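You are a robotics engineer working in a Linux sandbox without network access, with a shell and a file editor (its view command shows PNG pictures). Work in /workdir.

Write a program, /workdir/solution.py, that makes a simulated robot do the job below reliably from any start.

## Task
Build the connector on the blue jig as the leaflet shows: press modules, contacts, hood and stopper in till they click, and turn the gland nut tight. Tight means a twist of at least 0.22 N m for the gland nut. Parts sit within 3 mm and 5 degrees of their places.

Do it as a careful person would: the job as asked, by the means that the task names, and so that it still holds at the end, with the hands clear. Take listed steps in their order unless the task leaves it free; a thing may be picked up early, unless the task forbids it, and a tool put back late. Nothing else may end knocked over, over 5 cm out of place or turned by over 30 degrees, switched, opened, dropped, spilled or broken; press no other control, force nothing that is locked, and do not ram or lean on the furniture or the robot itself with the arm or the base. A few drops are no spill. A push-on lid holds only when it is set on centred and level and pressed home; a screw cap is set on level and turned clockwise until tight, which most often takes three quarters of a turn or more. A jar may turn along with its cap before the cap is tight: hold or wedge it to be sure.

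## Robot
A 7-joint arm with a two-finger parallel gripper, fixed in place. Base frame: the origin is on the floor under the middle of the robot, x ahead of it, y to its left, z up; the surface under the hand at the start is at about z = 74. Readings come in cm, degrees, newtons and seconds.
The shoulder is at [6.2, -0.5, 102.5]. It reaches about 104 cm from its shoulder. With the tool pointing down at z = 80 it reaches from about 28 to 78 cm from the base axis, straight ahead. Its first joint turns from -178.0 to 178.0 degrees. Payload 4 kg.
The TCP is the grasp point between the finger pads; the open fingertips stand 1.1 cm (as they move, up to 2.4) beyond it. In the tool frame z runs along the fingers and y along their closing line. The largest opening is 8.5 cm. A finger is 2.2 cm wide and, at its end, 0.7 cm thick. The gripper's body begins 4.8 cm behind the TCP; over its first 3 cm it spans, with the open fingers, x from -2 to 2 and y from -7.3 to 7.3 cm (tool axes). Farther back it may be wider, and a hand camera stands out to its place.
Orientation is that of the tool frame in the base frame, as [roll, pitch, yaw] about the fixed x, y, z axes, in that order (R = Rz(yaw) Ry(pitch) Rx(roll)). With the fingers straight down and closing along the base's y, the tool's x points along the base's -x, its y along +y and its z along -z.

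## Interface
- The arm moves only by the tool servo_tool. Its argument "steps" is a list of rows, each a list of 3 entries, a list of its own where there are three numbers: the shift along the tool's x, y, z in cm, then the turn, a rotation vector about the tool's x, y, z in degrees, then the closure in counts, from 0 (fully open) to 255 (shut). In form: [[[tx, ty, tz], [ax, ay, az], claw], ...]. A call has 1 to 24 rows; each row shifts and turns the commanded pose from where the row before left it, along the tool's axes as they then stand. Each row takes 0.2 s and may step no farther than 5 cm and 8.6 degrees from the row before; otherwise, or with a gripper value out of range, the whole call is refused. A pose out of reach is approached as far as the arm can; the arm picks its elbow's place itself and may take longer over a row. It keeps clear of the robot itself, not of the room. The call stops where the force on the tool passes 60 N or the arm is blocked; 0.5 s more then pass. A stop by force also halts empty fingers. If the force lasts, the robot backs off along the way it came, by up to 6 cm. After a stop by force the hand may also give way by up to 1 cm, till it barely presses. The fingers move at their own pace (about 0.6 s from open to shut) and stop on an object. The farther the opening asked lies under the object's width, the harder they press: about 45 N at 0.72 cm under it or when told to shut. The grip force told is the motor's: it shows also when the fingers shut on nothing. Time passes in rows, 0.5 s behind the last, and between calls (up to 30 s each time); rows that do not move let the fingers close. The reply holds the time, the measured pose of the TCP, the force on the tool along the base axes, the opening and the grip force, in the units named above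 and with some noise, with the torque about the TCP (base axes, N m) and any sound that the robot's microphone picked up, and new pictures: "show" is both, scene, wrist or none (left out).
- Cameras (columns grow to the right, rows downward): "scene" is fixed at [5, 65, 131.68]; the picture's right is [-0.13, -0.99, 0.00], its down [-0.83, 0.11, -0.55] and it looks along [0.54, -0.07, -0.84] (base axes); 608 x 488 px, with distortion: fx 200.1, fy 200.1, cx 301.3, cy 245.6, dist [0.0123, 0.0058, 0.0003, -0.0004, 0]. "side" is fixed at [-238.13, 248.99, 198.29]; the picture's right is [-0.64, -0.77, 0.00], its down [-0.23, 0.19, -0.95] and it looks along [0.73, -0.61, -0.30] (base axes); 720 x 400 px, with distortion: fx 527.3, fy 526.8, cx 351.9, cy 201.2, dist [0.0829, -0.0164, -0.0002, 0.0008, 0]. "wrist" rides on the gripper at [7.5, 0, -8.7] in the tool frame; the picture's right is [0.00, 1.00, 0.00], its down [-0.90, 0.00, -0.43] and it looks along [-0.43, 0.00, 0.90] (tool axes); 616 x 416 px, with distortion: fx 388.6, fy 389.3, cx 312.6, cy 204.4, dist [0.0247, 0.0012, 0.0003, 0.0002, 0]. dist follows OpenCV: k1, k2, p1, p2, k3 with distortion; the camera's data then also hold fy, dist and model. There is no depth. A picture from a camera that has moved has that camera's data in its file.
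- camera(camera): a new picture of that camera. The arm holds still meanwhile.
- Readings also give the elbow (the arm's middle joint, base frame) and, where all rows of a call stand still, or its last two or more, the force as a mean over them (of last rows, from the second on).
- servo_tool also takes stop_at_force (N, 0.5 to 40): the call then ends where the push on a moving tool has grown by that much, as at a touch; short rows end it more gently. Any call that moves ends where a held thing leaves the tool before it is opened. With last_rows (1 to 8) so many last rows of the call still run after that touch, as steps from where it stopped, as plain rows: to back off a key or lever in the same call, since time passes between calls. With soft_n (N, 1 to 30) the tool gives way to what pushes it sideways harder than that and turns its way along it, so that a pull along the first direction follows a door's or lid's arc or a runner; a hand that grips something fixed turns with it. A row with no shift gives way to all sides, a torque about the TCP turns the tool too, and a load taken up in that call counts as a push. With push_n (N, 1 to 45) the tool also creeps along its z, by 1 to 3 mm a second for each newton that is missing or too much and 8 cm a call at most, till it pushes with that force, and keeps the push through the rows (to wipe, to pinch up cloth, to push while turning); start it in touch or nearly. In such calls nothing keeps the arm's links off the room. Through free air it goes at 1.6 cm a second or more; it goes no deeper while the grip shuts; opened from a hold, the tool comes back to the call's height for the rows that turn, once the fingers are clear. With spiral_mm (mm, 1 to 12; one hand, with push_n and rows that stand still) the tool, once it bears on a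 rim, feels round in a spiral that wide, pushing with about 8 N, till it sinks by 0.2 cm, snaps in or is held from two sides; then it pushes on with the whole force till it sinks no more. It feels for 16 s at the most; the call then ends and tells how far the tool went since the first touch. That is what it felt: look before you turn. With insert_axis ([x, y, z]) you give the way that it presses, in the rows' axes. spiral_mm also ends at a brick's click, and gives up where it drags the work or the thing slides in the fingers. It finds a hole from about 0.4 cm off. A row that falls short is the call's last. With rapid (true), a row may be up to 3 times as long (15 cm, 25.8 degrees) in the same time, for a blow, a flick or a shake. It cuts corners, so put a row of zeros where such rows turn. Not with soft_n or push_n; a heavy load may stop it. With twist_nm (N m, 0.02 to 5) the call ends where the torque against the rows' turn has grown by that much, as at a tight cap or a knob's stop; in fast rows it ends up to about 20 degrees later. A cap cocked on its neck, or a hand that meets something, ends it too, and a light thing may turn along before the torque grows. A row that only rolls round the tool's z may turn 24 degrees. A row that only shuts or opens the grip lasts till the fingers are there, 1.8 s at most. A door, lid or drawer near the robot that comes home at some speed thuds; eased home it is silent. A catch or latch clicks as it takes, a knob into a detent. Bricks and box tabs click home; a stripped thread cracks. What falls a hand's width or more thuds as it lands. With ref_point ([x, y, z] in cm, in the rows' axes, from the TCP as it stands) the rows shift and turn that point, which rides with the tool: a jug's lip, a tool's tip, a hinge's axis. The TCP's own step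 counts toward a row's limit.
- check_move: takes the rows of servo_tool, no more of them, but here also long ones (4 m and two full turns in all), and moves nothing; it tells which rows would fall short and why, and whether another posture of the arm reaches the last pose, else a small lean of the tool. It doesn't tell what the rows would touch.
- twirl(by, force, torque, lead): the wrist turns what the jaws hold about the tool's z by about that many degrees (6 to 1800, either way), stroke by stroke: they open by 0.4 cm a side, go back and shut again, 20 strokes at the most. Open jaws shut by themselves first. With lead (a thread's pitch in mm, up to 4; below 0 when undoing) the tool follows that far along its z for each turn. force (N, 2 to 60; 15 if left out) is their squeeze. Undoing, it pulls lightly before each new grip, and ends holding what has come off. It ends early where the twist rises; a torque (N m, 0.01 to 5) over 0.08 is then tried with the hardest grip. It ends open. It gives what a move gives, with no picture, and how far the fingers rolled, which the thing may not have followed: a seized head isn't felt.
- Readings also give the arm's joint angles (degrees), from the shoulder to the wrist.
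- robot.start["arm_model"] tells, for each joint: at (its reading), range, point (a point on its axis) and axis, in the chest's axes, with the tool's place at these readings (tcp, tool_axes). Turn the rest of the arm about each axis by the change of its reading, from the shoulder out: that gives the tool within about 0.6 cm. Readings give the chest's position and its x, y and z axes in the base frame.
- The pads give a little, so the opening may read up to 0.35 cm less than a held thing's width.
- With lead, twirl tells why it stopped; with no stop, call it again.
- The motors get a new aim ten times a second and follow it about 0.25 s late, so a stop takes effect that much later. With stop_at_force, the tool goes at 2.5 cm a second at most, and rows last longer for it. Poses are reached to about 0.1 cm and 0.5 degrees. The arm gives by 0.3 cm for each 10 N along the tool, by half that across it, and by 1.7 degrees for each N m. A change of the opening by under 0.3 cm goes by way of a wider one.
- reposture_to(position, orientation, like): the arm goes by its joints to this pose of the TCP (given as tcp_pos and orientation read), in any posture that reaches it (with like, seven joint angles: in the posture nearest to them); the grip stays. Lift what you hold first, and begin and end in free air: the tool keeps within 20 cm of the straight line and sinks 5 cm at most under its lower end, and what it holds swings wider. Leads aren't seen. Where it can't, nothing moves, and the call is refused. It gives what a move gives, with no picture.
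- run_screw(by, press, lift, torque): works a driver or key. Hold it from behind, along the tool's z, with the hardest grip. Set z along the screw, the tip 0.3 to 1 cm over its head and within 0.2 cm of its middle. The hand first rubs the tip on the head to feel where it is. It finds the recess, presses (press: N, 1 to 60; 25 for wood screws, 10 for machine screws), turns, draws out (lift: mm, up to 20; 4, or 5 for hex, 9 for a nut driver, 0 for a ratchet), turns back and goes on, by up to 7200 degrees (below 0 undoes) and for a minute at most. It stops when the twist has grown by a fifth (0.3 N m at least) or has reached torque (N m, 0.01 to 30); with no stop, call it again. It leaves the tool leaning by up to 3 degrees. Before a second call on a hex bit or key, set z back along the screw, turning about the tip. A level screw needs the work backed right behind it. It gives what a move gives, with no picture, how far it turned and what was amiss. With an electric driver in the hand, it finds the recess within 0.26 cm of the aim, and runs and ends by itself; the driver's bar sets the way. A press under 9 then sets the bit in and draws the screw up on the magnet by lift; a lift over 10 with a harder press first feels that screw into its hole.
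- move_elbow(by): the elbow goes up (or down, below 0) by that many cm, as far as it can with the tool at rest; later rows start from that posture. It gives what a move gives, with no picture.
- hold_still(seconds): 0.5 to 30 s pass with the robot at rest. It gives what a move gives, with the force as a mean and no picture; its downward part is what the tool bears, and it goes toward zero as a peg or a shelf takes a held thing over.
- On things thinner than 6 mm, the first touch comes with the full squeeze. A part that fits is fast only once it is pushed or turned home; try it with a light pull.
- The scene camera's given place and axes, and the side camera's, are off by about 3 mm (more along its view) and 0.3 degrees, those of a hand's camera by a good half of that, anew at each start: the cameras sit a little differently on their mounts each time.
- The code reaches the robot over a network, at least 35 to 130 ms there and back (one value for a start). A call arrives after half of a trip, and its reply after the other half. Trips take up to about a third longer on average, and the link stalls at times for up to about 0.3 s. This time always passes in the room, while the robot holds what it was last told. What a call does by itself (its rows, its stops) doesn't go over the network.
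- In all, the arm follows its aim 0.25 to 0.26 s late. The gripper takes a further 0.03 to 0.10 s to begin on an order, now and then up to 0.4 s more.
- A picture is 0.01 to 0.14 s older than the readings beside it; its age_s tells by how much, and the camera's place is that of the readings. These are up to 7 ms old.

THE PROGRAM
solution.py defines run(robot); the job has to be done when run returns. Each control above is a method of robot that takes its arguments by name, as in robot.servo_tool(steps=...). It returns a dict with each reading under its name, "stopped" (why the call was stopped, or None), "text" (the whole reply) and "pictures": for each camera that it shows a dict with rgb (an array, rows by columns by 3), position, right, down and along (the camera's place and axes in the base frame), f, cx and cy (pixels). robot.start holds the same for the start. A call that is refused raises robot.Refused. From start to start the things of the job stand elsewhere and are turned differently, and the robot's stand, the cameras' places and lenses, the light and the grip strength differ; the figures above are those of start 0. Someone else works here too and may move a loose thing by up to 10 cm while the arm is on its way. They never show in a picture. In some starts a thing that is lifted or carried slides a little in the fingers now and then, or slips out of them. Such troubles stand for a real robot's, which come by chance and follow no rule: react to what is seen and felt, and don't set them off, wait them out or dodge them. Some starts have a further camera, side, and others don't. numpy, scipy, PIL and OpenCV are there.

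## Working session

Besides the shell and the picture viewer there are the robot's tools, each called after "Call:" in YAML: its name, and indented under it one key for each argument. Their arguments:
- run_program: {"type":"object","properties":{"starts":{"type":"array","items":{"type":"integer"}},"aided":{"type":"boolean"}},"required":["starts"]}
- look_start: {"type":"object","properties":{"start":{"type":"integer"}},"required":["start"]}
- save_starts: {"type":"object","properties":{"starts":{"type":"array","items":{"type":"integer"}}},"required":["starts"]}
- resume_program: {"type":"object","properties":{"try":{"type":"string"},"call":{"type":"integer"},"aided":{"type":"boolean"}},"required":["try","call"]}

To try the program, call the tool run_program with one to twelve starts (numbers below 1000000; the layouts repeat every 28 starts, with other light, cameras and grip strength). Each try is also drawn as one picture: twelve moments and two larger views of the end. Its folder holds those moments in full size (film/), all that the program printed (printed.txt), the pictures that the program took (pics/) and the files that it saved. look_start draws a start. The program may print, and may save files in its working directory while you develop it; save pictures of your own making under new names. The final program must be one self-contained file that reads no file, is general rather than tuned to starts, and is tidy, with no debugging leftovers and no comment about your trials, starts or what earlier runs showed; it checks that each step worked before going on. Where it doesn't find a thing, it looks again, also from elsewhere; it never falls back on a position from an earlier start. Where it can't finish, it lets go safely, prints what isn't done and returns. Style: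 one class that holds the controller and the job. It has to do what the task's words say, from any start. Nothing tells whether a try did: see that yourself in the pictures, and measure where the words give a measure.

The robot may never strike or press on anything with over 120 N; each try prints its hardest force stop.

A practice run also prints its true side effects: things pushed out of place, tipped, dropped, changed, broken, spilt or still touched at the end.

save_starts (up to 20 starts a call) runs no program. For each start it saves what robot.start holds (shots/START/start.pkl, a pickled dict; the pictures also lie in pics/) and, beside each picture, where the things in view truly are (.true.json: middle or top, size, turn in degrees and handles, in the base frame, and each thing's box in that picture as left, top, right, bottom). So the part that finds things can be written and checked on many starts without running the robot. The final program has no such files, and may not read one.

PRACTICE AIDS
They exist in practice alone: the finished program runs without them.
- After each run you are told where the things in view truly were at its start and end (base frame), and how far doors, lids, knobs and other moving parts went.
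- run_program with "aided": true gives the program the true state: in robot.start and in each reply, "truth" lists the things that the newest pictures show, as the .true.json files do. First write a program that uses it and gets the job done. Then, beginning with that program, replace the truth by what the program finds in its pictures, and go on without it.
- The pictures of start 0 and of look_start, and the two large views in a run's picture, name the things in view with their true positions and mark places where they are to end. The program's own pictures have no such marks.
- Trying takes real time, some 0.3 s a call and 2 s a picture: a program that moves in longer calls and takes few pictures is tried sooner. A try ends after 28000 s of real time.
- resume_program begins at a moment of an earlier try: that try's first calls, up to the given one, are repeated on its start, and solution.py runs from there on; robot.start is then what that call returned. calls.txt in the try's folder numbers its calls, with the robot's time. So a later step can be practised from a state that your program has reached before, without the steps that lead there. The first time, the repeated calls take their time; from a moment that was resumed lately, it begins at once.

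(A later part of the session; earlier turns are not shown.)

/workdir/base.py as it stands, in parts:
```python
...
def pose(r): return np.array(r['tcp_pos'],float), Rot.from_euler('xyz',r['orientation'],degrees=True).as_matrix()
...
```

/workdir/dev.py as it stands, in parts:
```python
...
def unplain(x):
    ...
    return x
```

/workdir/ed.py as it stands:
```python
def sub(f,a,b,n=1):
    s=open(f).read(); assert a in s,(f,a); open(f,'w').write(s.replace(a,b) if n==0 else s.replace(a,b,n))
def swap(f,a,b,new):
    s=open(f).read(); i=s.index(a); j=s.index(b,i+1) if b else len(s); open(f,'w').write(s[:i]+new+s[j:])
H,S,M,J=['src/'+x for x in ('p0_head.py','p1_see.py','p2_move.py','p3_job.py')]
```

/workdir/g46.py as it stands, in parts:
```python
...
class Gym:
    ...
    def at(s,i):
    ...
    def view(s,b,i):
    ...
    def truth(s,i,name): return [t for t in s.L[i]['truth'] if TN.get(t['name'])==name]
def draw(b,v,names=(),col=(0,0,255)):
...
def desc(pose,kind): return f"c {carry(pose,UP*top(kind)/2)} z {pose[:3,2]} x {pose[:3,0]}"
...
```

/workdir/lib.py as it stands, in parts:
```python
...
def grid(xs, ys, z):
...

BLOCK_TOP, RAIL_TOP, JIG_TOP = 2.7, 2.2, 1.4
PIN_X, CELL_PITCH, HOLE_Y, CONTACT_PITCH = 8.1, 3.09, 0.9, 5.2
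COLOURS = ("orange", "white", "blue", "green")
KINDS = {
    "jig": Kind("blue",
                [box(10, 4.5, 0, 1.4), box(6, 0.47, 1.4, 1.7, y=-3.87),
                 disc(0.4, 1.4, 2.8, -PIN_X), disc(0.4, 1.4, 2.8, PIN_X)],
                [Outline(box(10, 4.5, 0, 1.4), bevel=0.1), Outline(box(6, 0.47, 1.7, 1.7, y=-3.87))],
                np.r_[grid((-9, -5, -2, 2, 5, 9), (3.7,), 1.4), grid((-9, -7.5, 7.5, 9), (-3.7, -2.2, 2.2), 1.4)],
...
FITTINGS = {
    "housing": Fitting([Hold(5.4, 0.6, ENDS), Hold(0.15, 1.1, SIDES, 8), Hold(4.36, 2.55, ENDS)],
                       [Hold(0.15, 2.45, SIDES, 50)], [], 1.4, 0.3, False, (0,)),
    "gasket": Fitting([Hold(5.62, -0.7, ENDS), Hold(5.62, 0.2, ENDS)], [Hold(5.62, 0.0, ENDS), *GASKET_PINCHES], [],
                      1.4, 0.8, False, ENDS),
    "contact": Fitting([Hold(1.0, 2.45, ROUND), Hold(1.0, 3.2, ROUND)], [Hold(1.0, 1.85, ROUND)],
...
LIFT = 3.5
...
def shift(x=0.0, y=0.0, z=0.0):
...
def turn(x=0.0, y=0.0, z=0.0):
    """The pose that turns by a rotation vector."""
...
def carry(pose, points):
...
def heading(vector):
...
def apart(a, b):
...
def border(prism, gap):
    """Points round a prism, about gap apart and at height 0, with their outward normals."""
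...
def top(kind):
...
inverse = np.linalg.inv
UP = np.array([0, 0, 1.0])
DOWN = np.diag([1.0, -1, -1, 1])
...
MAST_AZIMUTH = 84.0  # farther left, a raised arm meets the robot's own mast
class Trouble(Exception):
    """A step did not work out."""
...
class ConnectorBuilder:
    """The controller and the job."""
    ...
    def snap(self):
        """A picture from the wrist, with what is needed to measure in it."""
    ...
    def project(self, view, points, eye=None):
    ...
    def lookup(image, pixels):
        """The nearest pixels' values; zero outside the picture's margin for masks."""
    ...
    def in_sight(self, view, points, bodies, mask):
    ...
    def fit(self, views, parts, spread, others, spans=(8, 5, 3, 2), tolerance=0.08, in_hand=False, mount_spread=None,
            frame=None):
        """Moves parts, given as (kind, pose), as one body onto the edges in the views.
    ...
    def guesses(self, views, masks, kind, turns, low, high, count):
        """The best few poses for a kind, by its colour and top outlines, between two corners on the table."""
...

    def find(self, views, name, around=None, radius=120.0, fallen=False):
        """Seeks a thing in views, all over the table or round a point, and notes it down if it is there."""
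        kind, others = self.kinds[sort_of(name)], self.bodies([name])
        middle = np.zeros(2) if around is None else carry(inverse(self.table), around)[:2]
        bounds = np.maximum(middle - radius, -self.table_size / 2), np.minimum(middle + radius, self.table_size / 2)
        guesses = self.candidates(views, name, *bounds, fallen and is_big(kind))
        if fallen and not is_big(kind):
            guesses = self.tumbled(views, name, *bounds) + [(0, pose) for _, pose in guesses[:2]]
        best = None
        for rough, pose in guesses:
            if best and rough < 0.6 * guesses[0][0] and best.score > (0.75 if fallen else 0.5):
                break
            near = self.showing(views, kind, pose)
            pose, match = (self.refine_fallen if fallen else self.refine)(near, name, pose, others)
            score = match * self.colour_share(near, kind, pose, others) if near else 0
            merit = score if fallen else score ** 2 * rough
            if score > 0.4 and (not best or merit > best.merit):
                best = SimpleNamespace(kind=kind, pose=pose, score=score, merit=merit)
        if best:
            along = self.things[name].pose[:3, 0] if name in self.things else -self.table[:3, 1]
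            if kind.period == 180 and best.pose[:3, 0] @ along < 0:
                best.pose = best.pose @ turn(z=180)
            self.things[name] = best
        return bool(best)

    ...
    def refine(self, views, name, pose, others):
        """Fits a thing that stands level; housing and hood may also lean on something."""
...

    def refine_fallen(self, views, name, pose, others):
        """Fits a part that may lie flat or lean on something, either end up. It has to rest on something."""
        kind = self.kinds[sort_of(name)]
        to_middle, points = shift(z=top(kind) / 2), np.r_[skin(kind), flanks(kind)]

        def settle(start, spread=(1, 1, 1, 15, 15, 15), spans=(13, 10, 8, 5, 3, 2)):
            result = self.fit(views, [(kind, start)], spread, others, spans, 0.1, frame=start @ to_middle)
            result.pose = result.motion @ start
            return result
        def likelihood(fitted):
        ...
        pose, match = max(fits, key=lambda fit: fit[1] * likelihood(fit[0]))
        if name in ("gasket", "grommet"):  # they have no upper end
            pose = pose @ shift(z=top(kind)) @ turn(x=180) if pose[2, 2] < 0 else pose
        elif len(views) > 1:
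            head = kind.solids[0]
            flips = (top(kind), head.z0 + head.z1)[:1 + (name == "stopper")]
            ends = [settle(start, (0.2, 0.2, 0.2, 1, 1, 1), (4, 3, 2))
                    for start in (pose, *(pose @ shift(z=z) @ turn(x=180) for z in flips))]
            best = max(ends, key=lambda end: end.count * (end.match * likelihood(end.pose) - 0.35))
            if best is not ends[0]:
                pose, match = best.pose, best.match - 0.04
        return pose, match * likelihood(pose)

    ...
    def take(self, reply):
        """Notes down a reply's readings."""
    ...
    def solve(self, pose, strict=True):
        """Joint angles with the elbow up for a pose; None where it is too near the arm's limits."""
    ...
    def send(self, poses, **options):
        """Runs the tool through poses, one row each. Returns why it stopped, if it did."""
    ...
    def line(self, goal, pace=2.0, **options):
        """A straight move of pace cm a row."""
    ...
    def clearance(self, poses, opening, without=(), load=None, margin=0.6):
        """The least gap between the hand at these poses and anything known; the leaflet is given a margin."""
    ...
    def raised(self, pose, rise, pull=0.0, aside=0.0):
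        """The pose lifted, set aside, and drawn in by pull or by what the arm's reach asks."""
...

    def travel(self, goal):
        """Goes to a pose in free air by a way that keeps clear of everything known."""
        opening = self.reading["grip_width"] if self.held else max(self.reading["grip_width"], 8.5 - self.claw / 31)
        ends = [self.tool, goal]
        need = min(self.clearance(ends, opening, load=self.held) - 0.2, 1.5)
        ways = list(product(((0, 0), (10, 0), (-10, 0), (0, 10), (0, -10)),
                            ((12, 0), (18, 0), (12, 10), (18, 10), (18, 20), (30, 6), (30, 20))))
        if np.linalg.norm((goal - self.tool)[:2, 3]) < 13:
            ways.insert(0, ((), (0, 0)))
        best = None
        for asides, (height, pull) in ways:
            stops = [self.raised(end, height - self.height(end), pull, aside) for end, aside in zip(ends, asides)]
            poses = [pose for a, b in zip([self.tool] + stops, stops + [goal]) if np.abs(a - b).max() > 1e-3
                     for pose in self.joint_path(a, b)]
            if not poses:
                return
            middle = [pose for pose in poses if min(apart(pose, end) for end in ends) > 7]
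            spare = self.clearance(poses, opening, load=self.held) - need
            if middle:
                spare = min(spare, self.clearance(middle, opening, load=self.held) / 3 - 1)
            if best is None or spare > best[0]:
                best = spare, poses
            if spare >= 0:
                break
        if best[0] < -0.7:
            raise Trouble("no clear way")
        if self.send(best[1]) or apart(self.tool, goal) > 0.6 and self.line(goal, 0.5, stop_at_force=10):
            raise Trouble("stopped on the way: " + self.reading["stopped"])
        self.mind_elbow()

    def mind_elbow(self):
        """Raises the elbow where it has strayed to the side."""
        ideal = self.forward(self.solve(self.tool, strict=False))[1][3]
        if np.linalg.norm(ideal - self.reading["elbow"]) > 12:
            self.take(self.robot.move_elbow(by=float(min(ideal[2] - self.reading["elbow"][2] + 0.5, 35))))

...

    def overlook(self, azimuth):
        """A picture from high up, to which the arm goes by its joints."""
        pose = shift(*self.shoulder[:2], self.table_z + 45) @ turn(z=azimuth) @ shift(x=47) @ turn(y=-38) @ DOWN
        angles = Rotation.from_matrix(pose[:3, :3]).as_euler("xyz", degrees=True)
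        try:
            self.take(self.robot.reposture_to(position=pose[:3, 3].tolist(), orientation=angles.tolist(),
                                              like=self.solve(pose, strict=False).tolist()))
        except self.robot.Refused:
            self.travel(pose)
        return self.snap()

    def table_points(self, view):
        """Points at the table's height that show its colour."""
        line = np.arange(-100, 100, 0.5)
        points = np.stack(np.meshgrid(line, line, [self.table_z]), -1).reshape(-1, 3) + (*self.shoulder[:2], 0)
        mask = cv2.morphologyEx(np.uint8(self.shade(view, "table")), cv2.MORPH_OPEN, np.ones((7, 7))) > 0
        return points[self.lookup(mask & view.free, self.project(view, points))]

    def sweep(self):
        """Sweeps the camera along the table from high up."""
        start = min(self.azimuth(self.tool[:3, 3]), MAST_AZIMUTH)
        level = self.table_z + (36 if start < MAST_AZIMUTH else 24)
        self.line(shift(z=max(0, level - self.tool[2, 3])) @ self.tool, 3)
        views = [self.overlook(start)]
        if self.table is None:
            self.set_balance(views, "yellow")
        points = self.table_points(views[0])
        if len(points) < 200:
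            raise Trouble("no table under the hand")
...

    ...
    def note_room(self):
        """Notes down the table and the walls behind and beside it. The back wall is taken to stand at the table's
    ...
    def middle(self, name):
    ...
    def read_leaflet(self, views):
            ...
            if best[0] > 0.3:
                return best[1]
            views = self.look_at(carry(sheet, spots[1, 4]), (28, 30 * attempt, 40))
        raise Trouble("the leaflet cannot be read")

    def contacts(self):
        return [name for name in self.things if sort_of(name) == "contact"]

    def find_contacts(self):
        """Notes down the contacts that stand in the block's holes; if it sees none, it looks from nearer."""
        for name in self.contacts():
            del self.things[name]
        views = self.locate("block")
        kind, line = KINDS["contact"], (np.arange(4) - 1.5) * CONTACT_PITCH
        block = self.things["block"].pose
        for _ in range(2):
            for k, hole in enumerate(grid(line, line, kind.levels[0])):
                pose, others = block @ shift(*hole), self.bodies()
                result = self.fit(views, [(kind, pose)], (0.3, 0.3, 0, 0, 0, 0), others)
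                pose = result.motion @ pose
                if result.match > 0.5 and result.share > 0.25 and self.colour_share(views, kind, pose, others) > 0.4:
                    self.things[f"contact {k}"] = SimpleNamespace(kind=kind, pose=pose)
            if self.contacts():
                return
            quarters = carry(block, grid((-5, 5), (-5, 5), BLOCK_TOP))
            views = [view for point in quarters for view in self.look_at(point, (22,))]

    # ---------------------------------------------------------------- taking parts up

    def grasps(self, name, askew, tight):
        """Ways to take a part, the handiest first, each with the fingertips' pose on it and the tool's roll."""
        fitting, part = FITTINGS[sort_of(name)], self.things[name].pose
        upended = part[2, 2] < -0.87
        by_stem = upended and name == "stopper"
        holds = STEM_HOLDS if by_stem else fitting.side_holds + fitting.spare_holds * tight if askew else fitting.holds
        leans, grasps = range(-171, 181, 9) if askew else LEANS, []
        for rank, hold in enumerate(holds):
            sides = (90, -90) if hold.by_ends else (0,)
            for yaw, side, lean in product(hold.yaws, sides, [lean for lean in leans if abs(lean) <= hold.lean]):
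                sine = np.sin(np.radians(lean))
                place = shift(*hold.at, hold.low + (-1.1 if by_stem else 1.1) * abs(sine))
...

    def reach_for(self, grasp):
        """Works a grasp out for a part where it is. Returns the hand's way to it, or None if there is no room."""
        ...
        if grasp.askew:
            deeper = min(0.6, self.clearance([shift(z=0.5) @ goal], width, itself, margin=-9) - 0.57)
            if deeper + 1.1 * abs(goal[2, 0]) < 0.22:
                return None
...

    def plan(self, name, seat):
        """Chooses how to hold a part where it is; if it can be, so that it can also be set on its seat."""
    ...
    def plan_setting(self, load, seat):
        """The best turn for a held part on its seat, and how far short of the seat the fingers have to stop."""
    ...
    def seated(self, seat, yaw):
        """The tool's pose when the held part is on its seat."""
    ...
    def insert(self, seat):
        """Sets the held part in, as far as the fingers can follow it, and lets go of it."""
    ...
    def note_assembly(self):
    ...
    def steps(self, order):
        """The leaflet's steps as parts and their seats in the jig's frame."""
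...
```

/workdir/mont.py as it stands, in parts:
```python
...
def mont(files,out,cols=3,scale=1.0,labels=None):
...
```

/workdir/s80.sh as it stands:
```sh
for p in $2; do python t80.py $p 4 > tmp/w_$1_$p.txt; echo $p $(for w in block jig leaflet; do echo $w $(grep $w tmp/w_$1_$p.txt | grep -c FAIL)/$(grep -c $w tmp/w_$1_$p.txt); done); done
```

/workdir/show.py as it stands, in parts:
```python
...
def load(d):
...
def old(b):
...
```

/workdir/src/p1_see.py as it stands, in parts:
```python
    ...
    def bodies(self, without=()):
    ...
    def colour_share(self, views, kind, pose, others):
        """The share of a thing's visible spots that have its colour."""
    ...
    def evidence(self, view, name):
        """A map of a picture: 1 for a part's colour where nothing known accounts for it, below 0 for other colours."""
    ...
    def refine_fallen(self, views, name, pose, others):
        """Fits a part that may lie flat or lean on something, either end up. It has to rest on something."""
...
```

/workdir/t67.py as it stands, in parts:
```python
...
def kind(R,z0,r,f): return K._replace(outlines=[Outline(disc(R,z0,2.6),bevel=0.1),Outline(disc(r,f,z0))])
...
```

```bash
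cd /workdir && cat > e.py <<'E'
exec(open('ed.py').read())
sub(J,'''            deeper = min(0.6, self.clearance([shift(z=0.5) @ goal], width, itself, margin=-9) - 0.57)
            if deeper''','''            deeper = self.legroom(goal, width, itself)
            if deeper''')
sub(J,'''    def reach_for(self''','''    def legroom(self, pose, opening, without):
        """How far below a pose the hand may go, up to 0.6."""
        deeper = -0.5
        for _ in range(8):
            spare = self.clearance([shift(z=-deeper) @ pose], opening, without, margin=-9) - 0.07
            deeper = min(deeper + spare, 0.6)
            if spare < 0.02 or deeper == 0.6:
                break
        return deeper

    def reach_for(self''')
E
python e.py; cat src/p[0-3]*.py > lib.py; export OMP_NUM_THREADS=1 OPENBLAS_NUM_THREADS=1; time bash s80.sh b "contact"; grep FAIL tmp/w_b_contact.txt | tr '\n' ';'; grep -v FAIL tmp/w_b_contact.txt | cut -d'|' -f2 | cut -d' ' -f1-3 | sort | uniq -c
```

```text
contact block 9/47 jig 3/21 leaflet 14/24
 0 0 leaflet a-5 L0.1 FAIL 4s; 0 1 jig a-16 L6.0 FAIL 2s; 2 1 leaflet a11 L0.1 FAIL 4s; 3 2 block a-13 L5.9 FAIL 2s; 5 0 block a2 L2.3 FAIL 2s; 6 0 block a-5 L6.0 FAIL 1s; 7 0 leaflet a4 L0.1 FAIL 4s; 7 2 leaflet a22 L0.1 FAIL 4s; 8 2 leaflet a-20 L0.1 FAIL 3s; 9 2 block a17 L6.0 FAIL 2s;10 0 leaflet a3 L0.1 FAIL 3s;10 1 leaflet a16 L0.1 FAIL 3s;11 1 jig a15 L6.0 FAIL 2s;12 1 leaflet a16 L0.1 FAIL 3s;13 0 leaflet a4 L0.1 FAIL 4s;14 2 leaflet a21 L0.1 FAIL 4s;15 0 block a4 L0.2 FAIL 2s;16 2 leaflet a-20 L0.1 FAIL 4s;19 1 block a-19 L6.0 FAIL 2s;20 0 leaflet a-4 L0.1 FAIL 4s;20 3 block a26 L1.2 FAIL 2s;21 2 leaflet a7 L0.1 FAIL 4s;23 0 block a-4 L2.1 FAIL 2s;25 0 jig a3 L6.0 FAIL 2s;25 1 block a14 L0.5 FAIL 2s;25 2 leaflet a25 L0.1 FAIL 4s;     10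  w1.0 a0
     19 T w0.54 a0
      5 T w1.0 a0
      8 TE w4.4 a-0.8
      2 TE w4.4 a0
     22 TE w4.4 a0.8
real	1m31.423s
user	2m59.438s
sys	0m0.104s
```

```bash
cd /workdir && python t79.py | grep True | cut -c1-60; grep -n 'j7 -17[45]' runs/046_start8/trace.txt | head -1; n=$(grep -n 'j7 -17[45]' runs/046_start8/trace.txt | head -1 | cut -d: -f1); sed -n "$((n-12)),$((n+4))p" runs/046_start8/trace.txt | sed 's/ f\[[^]]*\] tq[^ ]*//' | cut -c1-140; for d in runs/046_*; do echo $d $(grep -c 'move_ ' $d/trace.txt) $(grep -c 'j7 -\?17[3-9]' $d/trace.txt); done | tr '\n' ';'
```

```text
0.8 270 slant 0 d -0.30 True [ -1.86 -12.04   0.07] {}[True,
-0.8 90 slant 0 d -0.30 True [ -1.86 -12.04   0.07] {}[True,
0.8 285 slant 15 d -0.21 True [ -1.86 -12.04   0.3 ] {}[True
-0.8 105 slant 15 d -0.21 True [ -1.86 -12.04   0.3 ] {}[Tru
997:  #767 servo 24  p[42.11, 24.87, 89.65] f[-0.8, -0.2, -0.6] tq-0.01 w1.02 j3 27.8 j7 -174.1   
 pic 173 contact snap<look_at
 find contact 7 True 0.81 [31.4  40.99 74.47] err [ 0.1  -0.01 -0.03] yaw -0.0 tilt 89.9/90
 plan contact 7 (1.0, 1.85) yaw 180 lean -54 roll 0 tight 0 slant 36 cost 10.47 cpu 0
  #759 servo 24  p[32.67, 37.17, 84.89] w2.44 j3 53.3 j7 -42.7   
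  #760 servo 3  p[32.56, 36.96, 79.59] w2.44 j3 49.5 j7 -35.4   
  #761 move_ 0 {'by': 5.85583228848796} p[32.6, 36.98, 79.69] w2.44 j3 3.3 j7 -38.2   
 pic 174 contact snap<hover
 track contact 7 True m0.91 s0.79 [ 0.02  0.02  0.    0.    0.   -0.96] [31.38 41.   74.47] err [ 0.08  0.   -0.03] yaw 0.0 tilt 89.9/90
  #763 servo 5 {'stop_at_force': 8} p[32.1, 38.14, 78.03] w2.44 j3 1.7 j7 -34.2   
  #764 servo 5 {'stop_at_force': 6} p[31.86, 39.1, 76.69] w2.44 j3 0.8 j7 -31.4   
  #765 servo 1  p[31.85, 39.09, 76.67] w1.02 j3 0.6 j7 -29.7   
  #766 servo 3  p[31.82, 39.05, 80.17] w1.02 j3 1.3 j7 -40.6   
  #767 servo 24  p[42.11, 24.87, 89.65] w1.02 j3 27.8 j7 -174.1   
  #768 servo 8  p[42.77, 22.04, 89.84] w1.02 j3 66.3 j7 -175.2   
  #769 servo 6 {'stop_at_force': 10} p[42.33, 21.06, 89.41] w1.02 j3 66.2 j7 -175.3   
  #770 move_ 0 {'by': 11.296974354346773} p[42.32, 21.03, 89.36] w1.02 j3 66.1 j7 -175.3   
 pic 175 contact snap<check_hold
runs/046_start0 42 0;runs/046_start1 16 0;runs/046_start10 18 0;runs/046_start12 44 32;runs/046_start14 33 0;runs/046_start16 15 0;runs/046_start19 41 0;runs/046_start21 47 0;runs/046_start25 13 0;runs/046_start3 16 0;runs/046_start5 42 14;runs/046_start8 99 88;
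```

```bash
cd /workdir && for s in 12 5; do echo == $s; grep -n 'j7 -\?17[3-9]' runs/046_start$s/trace.txt | cut -d: -f1 | tr '\n' ' '; echo;  n=$(grep -n 'j7 -\?17[3-9]' runs/046_start$s/trace.txt | head -1 | cut -d: -f1); sed -n "$((n-5)),$((n+7))p" runs/046_start$s/trace.txt | sed 's/ f\[[^]]*\] tq[^ ]*//' | cut -c1-110; done
cat > t81.py <<'E'
from g46 import *
g=Gym('046_start8'); b=g.at(175); print(b.arm['range']); 
for i in (174,175): print(g.L[i]['reading']['joint angles'], b.solve(g.L[i]['tool'],False))
seat=b.steps(COLOURS)[len(b.fitted)][1]; s=b.plan_setting(b.held,seat); P=b.seated(seat,s.yaw)
for z in (0,2,5,7.1,10): print(z,(shift(z=z)@P)[:3,3],b.solve(shift(z=z)@P,False), b.solve(shift(z=z)@P) is not None)
E
python t81.py
```

```text
== 12
684 705 718 719 720 726 727 728 731 732 733 737 739 740 741 747 748 749 752 753 754 758 760 761 762 869 870 882 892 896 898 899 
  #502 servo 4 {'stop_at_force': 8} p[0.09, 65.09, 81.93] w2.4 j3 16.8 j7 -168.4   
  #503 servo 8 {'stop_at_force': 6} p[0.03, 65.08, 79.34] w2.4 j3 32.4 j7 -160.8   
  #504 servo 1  p[0.01, 65.09, 79.36] w1.03 j3 32.3 j7 -160.8   
  #505 servo 3  p[0.18, 65.14, 82.95] w1.03 j3 38.8 j7 -159.2   
  #506 servo 21  p[37.43, 40.96, 89.99] w1.03 j3 63.5 j7 -166.2   
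  #507 move_ 0 {'by': 6.8905734435185195} p[37.45, 40.98, 90.0] w1.03 j3 47.7 j7 -174.8   
 pic 111 contact snap<check_hold
 hold m0.89 s0.32 [-0.01  0.03 -0.01  0.   -0.2   0.  ] moved [-0.02  0.03 -0.01] -0.2 [37.48 40.96 87.31] err
 track jig True m0.70 s0.53 [-0.08 -0.1   0.    0.    0.    0.7 ] [39.12 36.48 75.35] err [ 0.02 -0.12 -0.05] 
  #509 servo 7 {'stop_at_force': 8} p[37.32, 40.87, 86.55] w1.03 j3 56.1 j7 -166.7   
  #510 servo 2 {'stop_at_force': 8} p[37.28, 40.86, 85.82] w1.03 j3 55.6 j7 -165.8   
  #511 servo 13 {'stop_at_force': 16} p[37.28, 40.99, 83.26] w1.03 j3 54.2 j7 -164.4  snap 
  #512 servo 1  p[37.16, 40.96, 83.16] w1.77 j3 54.2 j7 -164.4   
== 5
954 955 956 957 960 961 962 963 964 965 966 971 980 981 
  #711 servo 17  p[37.83, 23.9, 85.11] w8.54 j3 62.9 j7 -33.9   
  #712 move_ 0 {'by': 7.396844066586141} p[37.81, 23.89, 85.13] w8.54 j3 13.1 j7 54.6   
 pic 170 nut snap<look_at
 find nut True 0.79 [46.13 23.03 75.74] err [-0.07  0.03  0.04] yaw -0.0 tilt 89.3/90
 plan nut (3.45, 0.3) yaw 180 lean -45 roll 0 tight 0 slant 44 cost 9.87 cpu 0
  #714 servo 24  p[28.69, 13.44, 82.1] w4.85 j3 -79.0 j7 175.9   
  #715 servo 13  p[39.34, 18.74, 85.31] w4.85 j3 -147.8 j7 175.2   
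  #716 servo 17 {'stop_at_force': 10} p[39.43, 18.72, 85.34] w4.85 j3 -147.9 j7 175.7   
  #717 move_ 0 {'by': 35.0} p[39.41, 18.73, 85.33] w4.85 j3 -147.9 j7 175.7   
 pic 171 nut snap<hover
 track nut True m0.62 s0.88 [-0.37  0.59  0.    0.    0.   -0.6 ] [46.12 23.06 75.74] err [-0.08  0.06  0.04] 
  #719 servo 19 {'stop_at_force': 8} p[39.41, 18.85, 85.2] w4.85 j3 -147.6 j7 175.2   
  #720 servo 3  p[39.57, 18.84, 85.21] w4.85 j3 -147.5 j7 175.4   
[[-175.0, 175.0], [-126.0, 126.0], [-175.0, 175.0], [2.0, 145.0], [-175.0, 175.0], [-117.0, 117.0], [-175.0, 175.0]]
[33.9, 40.2, 3.3, 121.5, 99.3, -37.1, -38.2] [ 31.54  40.25   0.   121.54 -79.89  35.04 141.51]
[36.3, 61.9, 66.1, 98.1, 109.4, -117.4, -175.3] [ -0.03  44.39   0.    96.61 -43.79  77.99 -19.47]
0 [43.26 19.44 82.52] [ -1.78  54.12   0.    93.23 -43.03  75.97 -27.04] True
2 [43.26 19.44 84.52] [ -1.78  51.85   0.    93.3  -42.67  77.58 -28.58] True
5 [43.26 19.44 87.52] [ -1.78  48.57   0.    93.08 -42.21  80.17 -30.99] True
7.1 [43.26 19.44 89.62] [ -1.78  46.37   0.    92.69 -41.94  82.1  -32.75] True
10 [43.26 19.44 92.52] [ -1.78  43.47   0.    91.84 -41.65  84.89 -35.26] True
```

```bash
cd /workdir && cat > t82.py <<'E'
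from g46 import *
for d in sorted(glob.glob('runs/'+sys.argv[1]+'_*')):
    g=Gym(d[5:]); b=g.at(5); out=[]; mx=np.zeros(7)
    for i,l in enumerate(g.L):
        j=np.array(l['reading']['joint angles']); s=b.solve(l['tool'],False); e=np.abs(j-s)
        if j[5]<0 or e.max()>80: out.append(f"{i}:{j[2]:.0f},{j[5]:.0f}/{s[5]:.0f},{e.max():.0f}")
        else: mx=np.maximum(mx,e)
    print(d[9:],len(g.L),mx.round(),len(out),' '.join(out[:9]))
E
python t82.py 046
```

```text
start0 212 [37.  9. 53.  1. 54. 22. 52.] 1 95:-28,-8/19,165
start1 183 [42.  7. 49.  1. 31. 19. 25.] 1 87:-52,-7/20,96
start10 93 [41.  9. 53.  1. 36. 21. 38.] 1 52:84,29/32,84
start12 158 [44. 14. 66.  2. 61. 25. 59.] 40 76:56,-9/25,56 92:-55,-0/38,76 108:-15,-24/34,178 109:69,-54/74,131 110:11,-72/72,175 111:48,-68/60,154 112:45,-86/81,167 113:46,-64/58,155 114:126,-103/44,147
start14 186 [50. 14. 65.  2. 36. 25. 39.] 2 97:40,-9/34,147 103:82,65/84,82
start16 83 [48. 13. 68.  2. 53. 17. 53.] 0 
start19 175 [48. 10. 57.  1. 43. 22. 37.] 0 
start21 231 [50. 18. 74.  1. 42. 25. 45.] 1 129:90,19/25,90
start25 95 [30.  6. 43.  1. 37. 17. 26.] 0 
start3 73 [31.  7. 54.  1. 40. 16. 30.] 2 44:23,-13/21,167 47:92,28/50,92
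start5 210 [44. 13. 64.  2. 66. 25. 43.] 10 147:-16,-14/20,158 170:13,-34/41,179 171:-148,-117/53,170 172:-118,-70/59,129 173:-24,-88/87,175 174:-12,-64/59,177 175:-94,-46/50,97 176:-22,-71/70,168 177:-9,-45/41,180
start8 259 [47. 16. 71.  2. 59. 26. 57.] 59 51:45,-14/40,170 52:28,-51/63,203 53:-59,-118/98,215 54:-118,-71/59,130 55:-28,-87/85,173 56:-38,-41/35,175 73:54,12/28,90 81:16,-32/40,178 82:-131,-117/59,176
```

```bash
cd /workdir && grep -h INJECT runs/046_*/trace.txt | sed 's/.*T \[//; s/\]//' | awk '{printf "%d\n",$3}' | sort -n | uniq -c | awk '{printf "%s:%s ",$2,$1}'; echo; grep -v ' pic ' runs/046_start25/trace.txt | grep -B8 -A2 'INJECT blue' | sed 's/ f\[[^]]*\] tq[^ ]*//' | cut -c1-120; echo; grep -v '^  #' runs/046_start12/trace.txt | cut -c1-140 | sed -n '/INJECT nut/,$p' | awk '/ pic /{printf "[%s]", $2; next}{print}' | head -12
```

```text
5:2 6:1 7:3 8:4 9:4 10:4 11:6 12:46 13:5 14:4 15:3 16:1 17:2 18:9 19:3 20:4 28:1 31:1 
== CK blue call 231 t=530.5 cpu=105
 plan blue (3.64, 2.2) yaw 180 lean 0 roll 0 tight 0 slant 0 cost 2.41 cpu 0
  #232 servo 21  p[22.82, 66.49, 85.95] w5.07 j3 -14.8 j7 51.7   
 track blue True m0.94 s1.00 [-0.02 -0.06  0.    0.    0.   -0.2 ] [22.79 66.45 79.  ] err [-0.01  0.05  0.  ] yaw -0.1 
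  #234 servo 4 {'stop_at_force': 8} p[22.83, 66.53, 84.14] w5.07 j3 -14.8 j7 51.3   
  #235 servo 9 {'stop_at_force': 6} p[22.84, 66.55, 81.35] w5.07 j3 -14.7 j7 51.1   
  #236 servo 1  p[22.84, 66.54, 81.36] w3.64 j3 -14.7 j7 51.0   
  #237 servo 3  p[22.86, 66.49, 84.76] w3.64 j3 -14.9 j7 51.4   
 INJECT blue row 13/29 at [ 21.5  35.7 105.4] T [-14.5   4.9  31.5]
  #238 servo 16  p[21.78, 29.15, 109.9] w5.15 j3 -18.1 j7 71.6  thud 
 TROUBLE injected

 INJECT nut row 16/18 at [39.  37.9 90.1] T [-5.9 -5.9 16.2]
 TROUBLE injected
== CK nut call 641 t=1327.4 cpu=137
[134] track jig True m0.83 s0.17 [-0.02  0.    0.    0.    0.    0.01] [39.15 36.55 75.35] err [ 0.05 -0.05 -0.05] yaw 0.1 tilt 0.0/0
 track jig True m0.83 s0.17 [ 0.   -0.    0.    0.    0.    0.01] [39.15 36.55 75.35] err [ 0.05 -0.05 -0.05] yaw 0.1 tilt 0.0/0
 lies_on False m0.37 s1.00 [-0.04  0.    0.03  0.11 -0.15  0.  ] [39.51 36.47 88.9 ] err [ 0.41 -3.73  2.7 ] yaw -0.0 tilt 0.3/0
[135][136][137] find nut True 0.55 [38.22 35.83 80.71] err [-0.88 -4.37 -5.49] yaw -0.0 tilt 67.9/0
[138][139][140] find nut True 0.49 [37.89 36.79 83.65] err [-1.21 -3.41 -2.55] yaw -0.0 tilt 90.0/0
 TROUBLE no way to hold the nut
== CK nut call 663 t=1380.8 cpu=147
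[141] track jig True m0.76 s0.19 [-0.02  0.02  0.    0.    0.    0.08] [39.13 36.57 75.35] err [ 0.03 -0.03 -0.05] yaw 0.2 tilt 0.0/0
 track jig True m0.76 s0.19 [-0.    0.    0.    0.    0.   -0.01] [39.13 36.57 75.35] err [ 0.03 -0.03 -0.05] yaw 0.2 tilt 0.0/0
```

```bash
cd /workdir && cat > t83.py <<'E'
from g46 import *
g=Gym('046_start12'); b=g.at(135); V=[g.view(b,i) for i in (135,136,137)]
ims=[draw(b,v) for v in V]+[cv2.cvtColor(np.uint8((b.evidence(v,'nut')+0.4)*180),cv2.COLOR_GRAY2BGR) for v in V]
mont(ims,'tmp/a.png',3,0.6)
K=KINDS['nut']; t=g.truth(136,'nut')[0]; p=shift(*t['centre'])@shift(z=-1.3); o=b.bodies(['nut'])
P,m=b.refine_fallen(V,'nut',p,o); print(m,b.colour_share(V,K,P,o),desc(P,K))
g=Gym('046_start25'); i=[k for k,l in enumerate(g.L) if l['tag'].startswith('blue')][0]; b=g.at(i)
for n in ('jig','leaflet','block','blue'): print(n,carry(inverse(b.table),b.things[n].pose[:3,3]),heading((inverse(b.table)@b.things[n].pose)[:3,0]))
print(carry(inverse(b.table),b.shoulder))
E
python t83.py
```

```text
0.8019306923892047 1.0 c [39.11 40.23 86.08] z [0. 0. 1.] x [1. 0. 0.]
jig [-5.45 -0.1   0.  ] -89.89316121325433
leaflet [ 2.57 -0.01  1.03] -90.18138652726775
block [ 0.85 33.99  0.03] 86.86575870369141
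blue [ 8.19 25.78  2.73] -92.86020915990436
[-50.73  -9.37  15.67]
```

View /workdir/tmp/a.png

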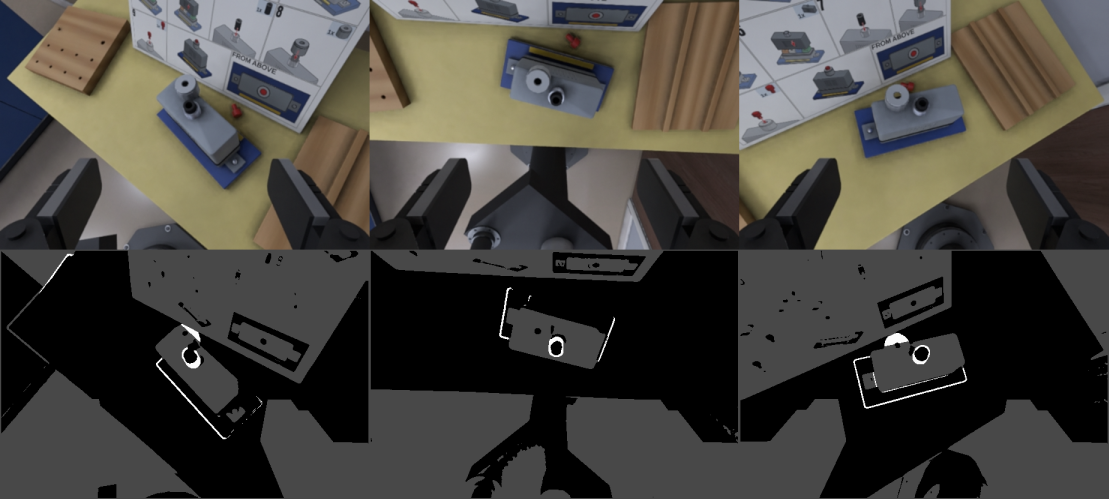

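```bash
cd /workdir && grep -h 'INJECT hood' runs/046_start1/trace.txt; grep -h 'INJECT nut' runs/046_start21/trace.txt; grep -h INJECT runs/046_*/trace.txt | sed 's/.*T \[//; s/\]//' | awk '{printf "%d\n",$1}' | sort -n | head -12 | tr '\n' ' '
cat > e.py <<'E'
exec(open('ed.py').read())
swap(M,'    def travel(','        opening = self.reading["grip_width"] if self.held','''    def route(self, goal):
        """Poses on a way to a goal that keeps clear of everything known, and low if it can."""
''')
sub(M,'''        ways = list(product(((0, 0), (10, 0), (-10, 0), (0, 10), (0, -10)),
                            ((12, 0), (18, 0), (12, 10), (18, 10), (18, 20), (30, 6), (30, 20))))
''','''        detours = (0, 0), (10, 0), (-10, 0), (0, 10), (0, -10)
        ways = [*product(detours, ((12, 0), (18, 0), (12, 10), (18, 10), (12, 20), (18, 20))),
                *product(detours, ((30, 6), (30, 20)))]
''')
sub(M,'''            if not poses:
                return
''','''            if not poses:
                return []
''')
swap(M,'        if self.send(best[1]) or apart','    def mind_elbow','''        return best[1]

    def travel(self, goal):
        """Goes to a pose in free air. An arm that arrives twisted is set right, and goes there once more."""
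        for _ in range(2):
            if self.is_twisted():
                self.perch(self.rise())
            poses = self.route(goal)
            if poses and self.send(poses):
                raise Trouble("stopped on the way: " + self.reading["stopped"])
            self.mind_elbow()
            if not self.is_twisted():
                break
        if apart(self.tool, goal) > 0.6 and self.line(goal, 0.5, stop_at_force=10) or apart(self.tool, goal) > 2:
            raise Trouble("the hand does not get to where it should be")

    def is_twisted(self):
        """Whether the wrist has flipped over, or the arm is otherwise far from its usual posture."""
        joints = np.array(self.reading["joint angles"])
        return joints[5] < 0 or np.abs(joints - self.solve(self.tool, strict=False)).max() > 120

    def rise(self):
        """Draws the hand up high. Returns the nearest azimuth at which it may go higher still."""
        azimuth = min(self.azimuth(self.tool[:3, 3]), MAST_AZIMUTH)
        level = self.table_z + (36 if azimuth < MAST_AZIMUTH else 24)
        self.line(shift(z=max(0, level - self.tool[2, 3])) @ self.tool, 3)
        return azimuth

    def perch(self, azimuth):
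        """Takes the raised arm by its joints to its usual posture, high over the table."""
        pose = shift(*self.shoulder[:2], self.table_z + 45) @ turn(z=azimuth) @ shift(x=47) @ turn(y=-38) @ DOWN
        angles = Rotation.from_matrix(pose[:3, :3]).as_euler("xyz", degrees=True)
        try:
            self.take(self.robot.reposture_to(position=pose[:3, 3].tolist(), orientation=angles.tolist(),
                                              like=self.solve(pose, strict=False).tolist()))
        except self.robot.Refused:
            self.send(self.route(pose))

''')
swap(M,'    def overlook(','    def table_points','''    def overlook(self, azimuth):
        self.perch(azimuth)
        return self.snap()

''')
swap(M,'        start = min(self.azimuth(self.tool[:3, 3]), MAST_AZIMUTH)\n        level = self.table_z + (36 if start','        views = [self.overlook(start)]','''        start = self.rise()
''')
E
python e.py; cat src/p[0-3]*.py > lib.py
grep -h -A1 "servo [0-9]* {'stop_at_force': 10} " runs/046_start{0,1,3,10,14,16,19,21,25}/trace.txt runs/04[0-2]_*/trace.txt | grep -v 'w0.0\|w-0.0' | grep "'stop_at_force': 10" | cut -c1-130 | head -20
```

```text
 INJECT hood row 18/24 at [20.3 21.5 86. ] T [-20.6   6.   12. ]
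 INJECT hood row 8/13 at [25.3 29.  86. ] T [-11.7   7.7  12.1]
 INJECT nut row 2/14 at [53.1 37.9 85.2] T [-1.7 32.6 11.2]
-20 -16 -14 -13 -13 -13 -13 -12 -12 -12 -12 -12   #140 servo 2 {'stop_at_force': 10} p[45.42, 25.03, 80.69] f[-0.8, 0.0, 1.3] tq0.03 w5.06 j3 22.6 j7 -138.2 stopped in row 2: TOU
  #259 servo 24 {'stop_at_force': 10} p[32.94, 32.96, 89.64] f[-0.5, 0.1, -0.6] tq0.01 w8.5 j3 108.4 j7 71.2   
  #260 servo 24 {'stop_at_force': 10} p[43.06, 27.04, 91.8] f[0.2, -0.3, 0.0] tq0.03 w8.5 j3 106.6 j7 70.3   
  #261 servo 24 {'stop_at_force': 10} p[53.26, 21.04, 93.86] f[0.0, -0.3, -0.1] tq-0.03 w8.5 j3 103.5 j7 64.5   
  #262 servo 24 {'stop_at_force': 10} p[63.42, 14.91, 96.03] f[0.0, 1.2, -0.1] tq0.01 w8.5 j3 100.4 j7 53.5   
  #263 servo 17 {'stop_at_force': 10} p[70.59, 10.8, 97.47] f[0.3, -0.2, 0.0] tq0.0 w8.5 j3 97.9 j7 42.3   
  #176 servo 3 {'stop_at_force': 10} p[26.93, 69.82, 85.96] f[0.1, 1.3, 0.1] tq0.0 w8.53 j3 104.4 j7 -175.0   
  #180 servo 14 {'stop_at_force': 10} p[27.38, 69.75, 85.09] f[-0.6, 0.8, 0.0] tq0.04 w3.19 j3 98.9 j7 -175.3   
  #204 servo 3 {'stop_at_force': 10} p[26.76, 69.85, 85.95] f[-0.5, -0.6, -0.1] tq-0.01 w8.53 j3 104.4 j7 -175.8   
  #263 servo 13 {'stop_at_force': 10} p[30.11, 69.35, 89.28] f[-0.5, 0.0, 0.1] tq-0.04 w8.54 j3 99.9 j7 -175.5   
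  #280 servo 24 {'stop_at_force': 10} p[33.43, 55.12, 97.62] f[-0.4, -1.2, -0.2] tq-0.01 w8.53 j3 120.3 j7 -175.5   
  #290 servo 3 {'stop_at_force': 10} p[34.76, 63.63, 101.48] f[0.1, -0.3, 0.2] tq-0.02 w8.53 j3 112.0 j7 -175.7   
  #294 servo 18 {'stop_at_force': 10} p[30.89, 65.74, 97.44] f[0.1, 0.4, -0.1] tq-0.01 w8.53 j3 116.9 j7 -175.2   
  #302 servo 3 {'stop_at_force': 10} p[34.72, 63.56, 101.52] f[0.2, 0.3, 0.0] tq-0.02 w8.53 j3 115.6 j7 -175.4   
  #306 servo 17 {'stop_at_force': 10} p[33.6, 64.17, 100.01] f[0.3, -0.6, -0.2] tq0.03 w8.53 j3 111.5 j7 -175.6   
  #314 servo 24 {'stop_at_force': 10} p[33.57, 55.33, 97.75] f[-0.8, 0.7, 0.4] tq0.03 w8.53 j3 117.2 j7 -175.4   
  #315 servo 1 {'stop_at_force': 10} p[33.51, 55.36, 97.64] f[0.4, 0.3, 0.5] tq0.03 w8.53 j3 120.9 j7 -175.4   
  #319 servo 24 {'stop_at_force': 10} p[32.68, 57.7, 96.44] f[0.3, 0.5, -0.1] tq0.02 w8.53 j3 122.0 j7 -175.7   
  #320 servo 2 {'stop_at_force': 10} p[32.41, 58.41, 96.26] f[0.3, 0.5, -0.5] tq0.04 w8.53 j3 118.5 j7 -175.6   
  #328 servo 24 {'stop_at_force': 10} p[33.62, 55.11, 97.36] f[-0.2, 0.2, 0.1] tq-0.01 w8.53 j3 120.1 j7 -175.4   
```

```bash
cd /workdir && cat > t84.py <<'E'
# carry paths over all layouts: how near the table's edge and how high
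from show import *
import multiprocessing as mp,time
R=pickle.load(open('tmp/states.pkl','rb'))
def one(n):
    b=ConnectorBuilder.__new__(ConnectorBuilder); b.__dict__.update(unplain(pickle.loads(R[n][0]))); b.held=None; old(b); b.tool=R[n][1]; b.note_room()
    st=b.steps(COLOURS); out=[]; b.fitted=[]
    for k,(name,seat) in enumerate(st):
        b.fitted=st[:k]; b.note_assembly(); b.held=None
        if name not in b.things: continue
        try:
            g=b.plan(name,seat); goal=b.things[name].pose@g.approach; b.reading={'grip_width':g.hold.width}
            b.tool=shift(z=LIFT)@goal; b.held=g; del b.things[name]; s=b.plan_setting(g,seat)
            hover=shift(z=max(FITTINGS[name].mouth,top(b.kinds['jig'])-seat[2])+2.5)@b.seated(seat,s.yaw)
            t=time.time(); P=b.route(hover); Q=carry(inverse(b.table),np.array([(p@g.grip)[:3,3] for p in [b.tool]+P]))
            e=(b.table_size/2-np.abs(Q[:,:2])).min(1)
            out.append((n,name,e.min(),min(e[0],e[-1]),Q[:,2].max(),len(P),time.time()-t,b.clearance(P[3:-2] or P,g.hold.width,load=g)))
        except (Trouble,AttributeError) as e: print(n,name,e); b.things.pop(name,None)
    return out
if __name__=='__main__':
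    with mp.Pool(2) as P: O=sum(P.map(one,sorted(R)),[])
    A=np.array([o[2:] for o in O]); print(len(A),'edge<4',np.sum(A[:,0]<4),'<8',np.sum(A[:,0]<8),'nearer than ends by 3',np.sum(A[:,0]<A[:,1]-3),'h>17',np.sum(A[:,2]>17.5),'h>25',np.sum(A[:,2]>25),'rows',A[:,3].mean().round(1),'cpu',A[:,4].mean().round(2),A[:,4].max().round(1),'clear',np.sort(A[:,5])[:5].round(1))
E
export OMP_NUM_THREADS=1 OPENBLAS_NUM_THREADS=1; python t84.py
cat > e.py <<'E'
exec(open('ed.py').read())
swap(M,'        detours = (0, 0)','            poses = [pose for a, b in zip([self.tool] + stops','''        detours = list(product(((0, 0), (10, 0), (-10, 0), (0, 10), (0, -10)),
                               ((0, 0), (10, 0), (0, 10), (10, 10), (20, 0), (0, 20), (20, 20))))
        ways = [*product(detours, (12, 18)), *product(detours[::3], (30,))]
        if np.linalg.norm((goal - self.tool)[:2, 3]) < 13:
            ways.insert(0, (((), ()), 0))
        best = None
        for (asides, pulls), height in ways:
            stops = [self.raised(end, height - self.height(end), pull, aside)
                     for end, pull, aside in zip(ends, pulls, asides)]
''')
swap(M,'    def travel(','    def rise(','''    def travel(self, goal):
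        """Goes to a pose in free air. An arm that gets twisted is set right, and goes there once more."""
        for _ in range(2):
            if self.is_twisted():
                self.perch(self.rise())
            poses = self.route(goal)
            if poses and self.send(poses) or 0.6 < apart(self.tool, goal) < 2 and self.line(goal, stop_at_force=10):
                raise Trouble("stopped on the way: " + self.reading["stopped"])
            self.mind_elbow()
            if apart(self.tool, goal) < 2 and not self.is_twisted():
                break
        if apart(self.tool, goal) > 2:
            raise Trouble("the hand does not get to where it should be")

    def is_twisted(self):
        """Whether the wrist has flipped over, or the arm is otherwise far from its usual posture."""
        joints = np.array(self.reading["joint angles"])
        return joints[5] < 0 or np.abs(joints - self.solve(self.tool, strict=False)).max() > 80

''')
E
python e.py; cat src/p[0-3]*.py > lib.py; python t84.py
```

```text
5 hood 'NoneType' object has no attribute 'yaw'
229 edge<4 40 <8 89 nearer than ends by 3 40 h>17 83 h>25 0 rows 23.3 cpu 0.07 0.9 clear [1.2 1.9 2.1 2.1 2.2]
5 hood 'NoneType' object has no attribute 'yaw'
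229 edge<4 11 <8 59 nearer than ends by 3 0 h>17 90 h>25 0 rows 22.8 cpu 0.08 1.7 clear [0.9 1.9 2.1 2.1 2.2]
```

```bash
cd /workdir && cat > e.py <<'E'
exec(open('ed.py').read())
sub(H,'BLOCK_TOP, RAIL_TOP, JIG_TOP = 2.7, 2.2, 1.4','BLOCK_TOP, RAIL_TOP, JIG_TOP, HOOD_TOP, MODULE_SEAM = 2.7, 2.2, 1.4, 10.8, 1.95')
sub(S,'''    def refine_fallen(self''','''    def seam(self, views, kind, pose, others):
        """How plainly the dark seam round a module shows where it should be."""
        rim = border(kind.solids[0], 0.4)[0] + MODULE_SEAM * UP
        total = 0.0
        for view in views:
            seen = rim[self.in_sight(view, carry(pose, rim), others + [(pose, kind.solids)], view.free)]
            points = seen + np.linspace(-0.25, 0.25, 21)[:, None, None] * UP
            light = self.lookup(view.image.sum(2), self.project(view, carry(pose, points))) + 1
            total += np.sum(np.minimum(1 - light.min(0) / np.minimum(light[0], light[-1]), 0.15))
        return total

    def refine_fallen(self''')
E
python e.py; cat src/p[0-3]*.py > lib.py
cat > t85.py <<'E'
from g46 import *
for d in sorted(glob.glob('runs/046_*')):
    g=Gym(d[5:]); out=[]
    for i,l in enumerate(g.L):
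        name=l['tag'].split()[0]
        if name in COLOURS and 'hover' in l['tag'] and all('look_at' in g.L[i-k]['tag'] for k in (1,2,3)):
            b=g.at(i)
            if name not in b.things: continue
            t=b.things[name]; V=[g.view(b,i-k) for k in (1,2,3)]; o=b.bodies([name])
            out.append(f"{name[0]}{i} up{t.pose[2,2]:.0f} {b.seam(V,t.kind,t.pose,o):.1f}/{b.seam(V,t.kind,t.pose@shift(z=4.6)@turn(x=180),o):.1f}")
    print(d[9:],'; '.join(out))
E
python t85.py
```

```text
start0 o80 up1 1.8/0.7; w89 up1 0.8/0.7
start1 b68 up1 1.5/0.2; g77 up-0 4.4/0.4; g85 up0 4.5/0.5
start10 o34 up-0 3.5/0.4; o41 up-0 3.5/0.5; o49 up0 0.2/3.7
start12 o43 up1 3.8/0.3; b55 up0 4.0/0.6
start14 w44 up1 0.9/0.6; b53 up-0 5.0/0.9; b62 up1 0.8/0.2
start16 w45 up0 3.8/1.0
start19 o42 up-1 0.1/0.1; o50 up-0 3.7/0.4; o58 up1 0.3/0.1; b69 up1 0.3/0.1
start21 w55 up-0 4.0/0.8; w63 up-0 0.4/5.0; w70 up0 4.4/0.6; w78 up1 0.6/0.1; b87 up-0 4.5/0.5; b95 up0 4.2/0.4
start25 w60 up1 1.1/0.6
start3 
start5 w43 up1 0.4/0.6; g55 up-0 2.1/0.6; g63 up-0 4.8/0.3; g71 up1 1.6/0.5
start8 w44 up-1 2.0/0.5; w52 up0 0.7/4.8; w74 up-1 0.4/0.5; w82 up0 0.9/5.4; w89 up-0 5.6/1.1; w97 up1 0.9/0.2; g108 up1 1.1/0.2
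```

```bash
cd /workdir && cat > e.py <<'E'
exec(open('ed.py').read())
sub(S,'''            best = max(ends, key=lambda end: end.count * (end.match * likelihood(end.pose) - 0.35))
''','''            best = max(ends, key=lambda end: end.count * (end.match * likelihood(end.pose) - 0.35)
                       + (10 * self.seam(views, kind, end.pose, others) if name in COLOURS else 0))
''')
sub(S,'''    def find(self, views''','''    def on_hood(self, views, name):
        """The likeliest pose for a part that stands on the fitted hood, where its colour does not give it away."""
        spots = grid((-5.7, -4.5, -3.3, 3.3, 4.5, 5.7), (-1.2, 0, 1.2), HOOD_TOP)
        fits = [self.refine(views, name, self.things["jig"].pose @ shift(*spot), self.bodies([name])) for spot in spots]
        return max(fits, key=lambda fit: fit[1])[0]

    def find(self, views''')
sub(S,'''[(0, pose) for _, pose in guesses[:2]]
''','''[(0, pose) for _, pose in guesses[:2]]
            if name == "nut":
                guesses.append((0, self.on_hood(views, name)))
''')
E
python e.py; cat src/p[0-3]*.py > lib.py
cat > t86.py <<'E'
from g46 import *
for run,name,ids,r in (('046_start10','orange',(46,47,48),4),('046_start21','white',(60,61,62),4),('046_start8','white',(49,50,51),4),('046_start8','white',(79,80,81),4),('046_start12','nut',(135,136,137),15),('046_start12','nut',(138,139,140),4)):
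    g=Gym(run); b=g.at(ids[0]); V=[g.view(b,i) for i in ids]; t=time.time(); K=KINDS[name]
    ok=b.find(V,name,b.middle(name),r,True); T=b.things[name]
    print(run,ok,'%.2f'%T.score,desc(T.pose,K),name!='nut' and round(b.seam(V,K,T.pose,b.bodies([name])),1),'%.0fs'%(time.time()-t))
b.astray.clear(); gr=b.plan('nut',(0,0,12.1)); print(gr.hold[:2],gr.lean,gr.askew,gr.cost)
E
python t86.py; for n in 0 5 19 21 12; do echo "== $n: $(cut -c1-40 runs/046_start$n/printed.txt | tr '\n' ';')"; done
```

```text
046_start10 True 0.71 c [42.48 19.92 75.44] z [-0.01  1.    0.  ] x [-0.  0. -1.] 3.7 4s
046_start21 True 0.55 c [41.23 20.89 75.4 ] z [ 0.87 -0.49 -0.01] x [-0.01 -0.01 -1.  ] 5.0 3s
046_start8 True 0.58 c [38.23 36.64 75.4 ] z [ 0.88 -0.48  0.  ] x [-0.  0.  1.] 4.9 4s
046_start8 True 0.64 c [38.58 35.75 75.42] z [-0.5   0.87 -0.04] x [-0.04  0.02  1.  ] 5.3 3s
046_start12 True 0.80 c [39.1  40.23 86.09] z [0. 0. 1.] x [-0.53  0.85  0.  ] False 4s
046_start12 True 0.50 c [40.28 36.54 82.59] z [-0.31 -0.95  0.  ] x [-0. -0. -1.] False 3s
== 0: T 1 no way to hold the gasket;T 1 the fingers did not shut on the gask;T 1 stopped on the way: stopped in row 2;T 6 the contact 5 has left the fingers;The connector is built.;
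== 5: T 16 the fingers touched something besid;T 16 the fingers did not shut on the nut;The connector is built.;
== 19: T 15 the grommet is not home;The connector is built.;
== 21: T 3 stopped on the way: stopped in row 1;T 15 the grommet is not home;T 17 the stopper is not to be found;T 17 the stopper is not to be found;FAILED ('stopper',);Giving up: failed. Not fitted: stopper;
== 12: T 14 the fingers touched something besid;T 14 the fingers touched something besid;T 16 no way to hold the nut;T 16 the nut is not to be found;FAILED ('nut',);Giving up: failed. Not fitted: nut, stop;Traceback (most recent call last):
  File "/workdir/t86.py", line 6, in <module>
    b.astray.clear(); gr=b.plan('nut',(0,0,12.1)); print(gr.hold[:2],gr.lean,gr.askew,gr.cost)
                         ~~~~~~^^^^^^^^^^^^^^^^^^
  File "<string>", line 1380, in plan
g46.Trouble: no way to hold the nut
```

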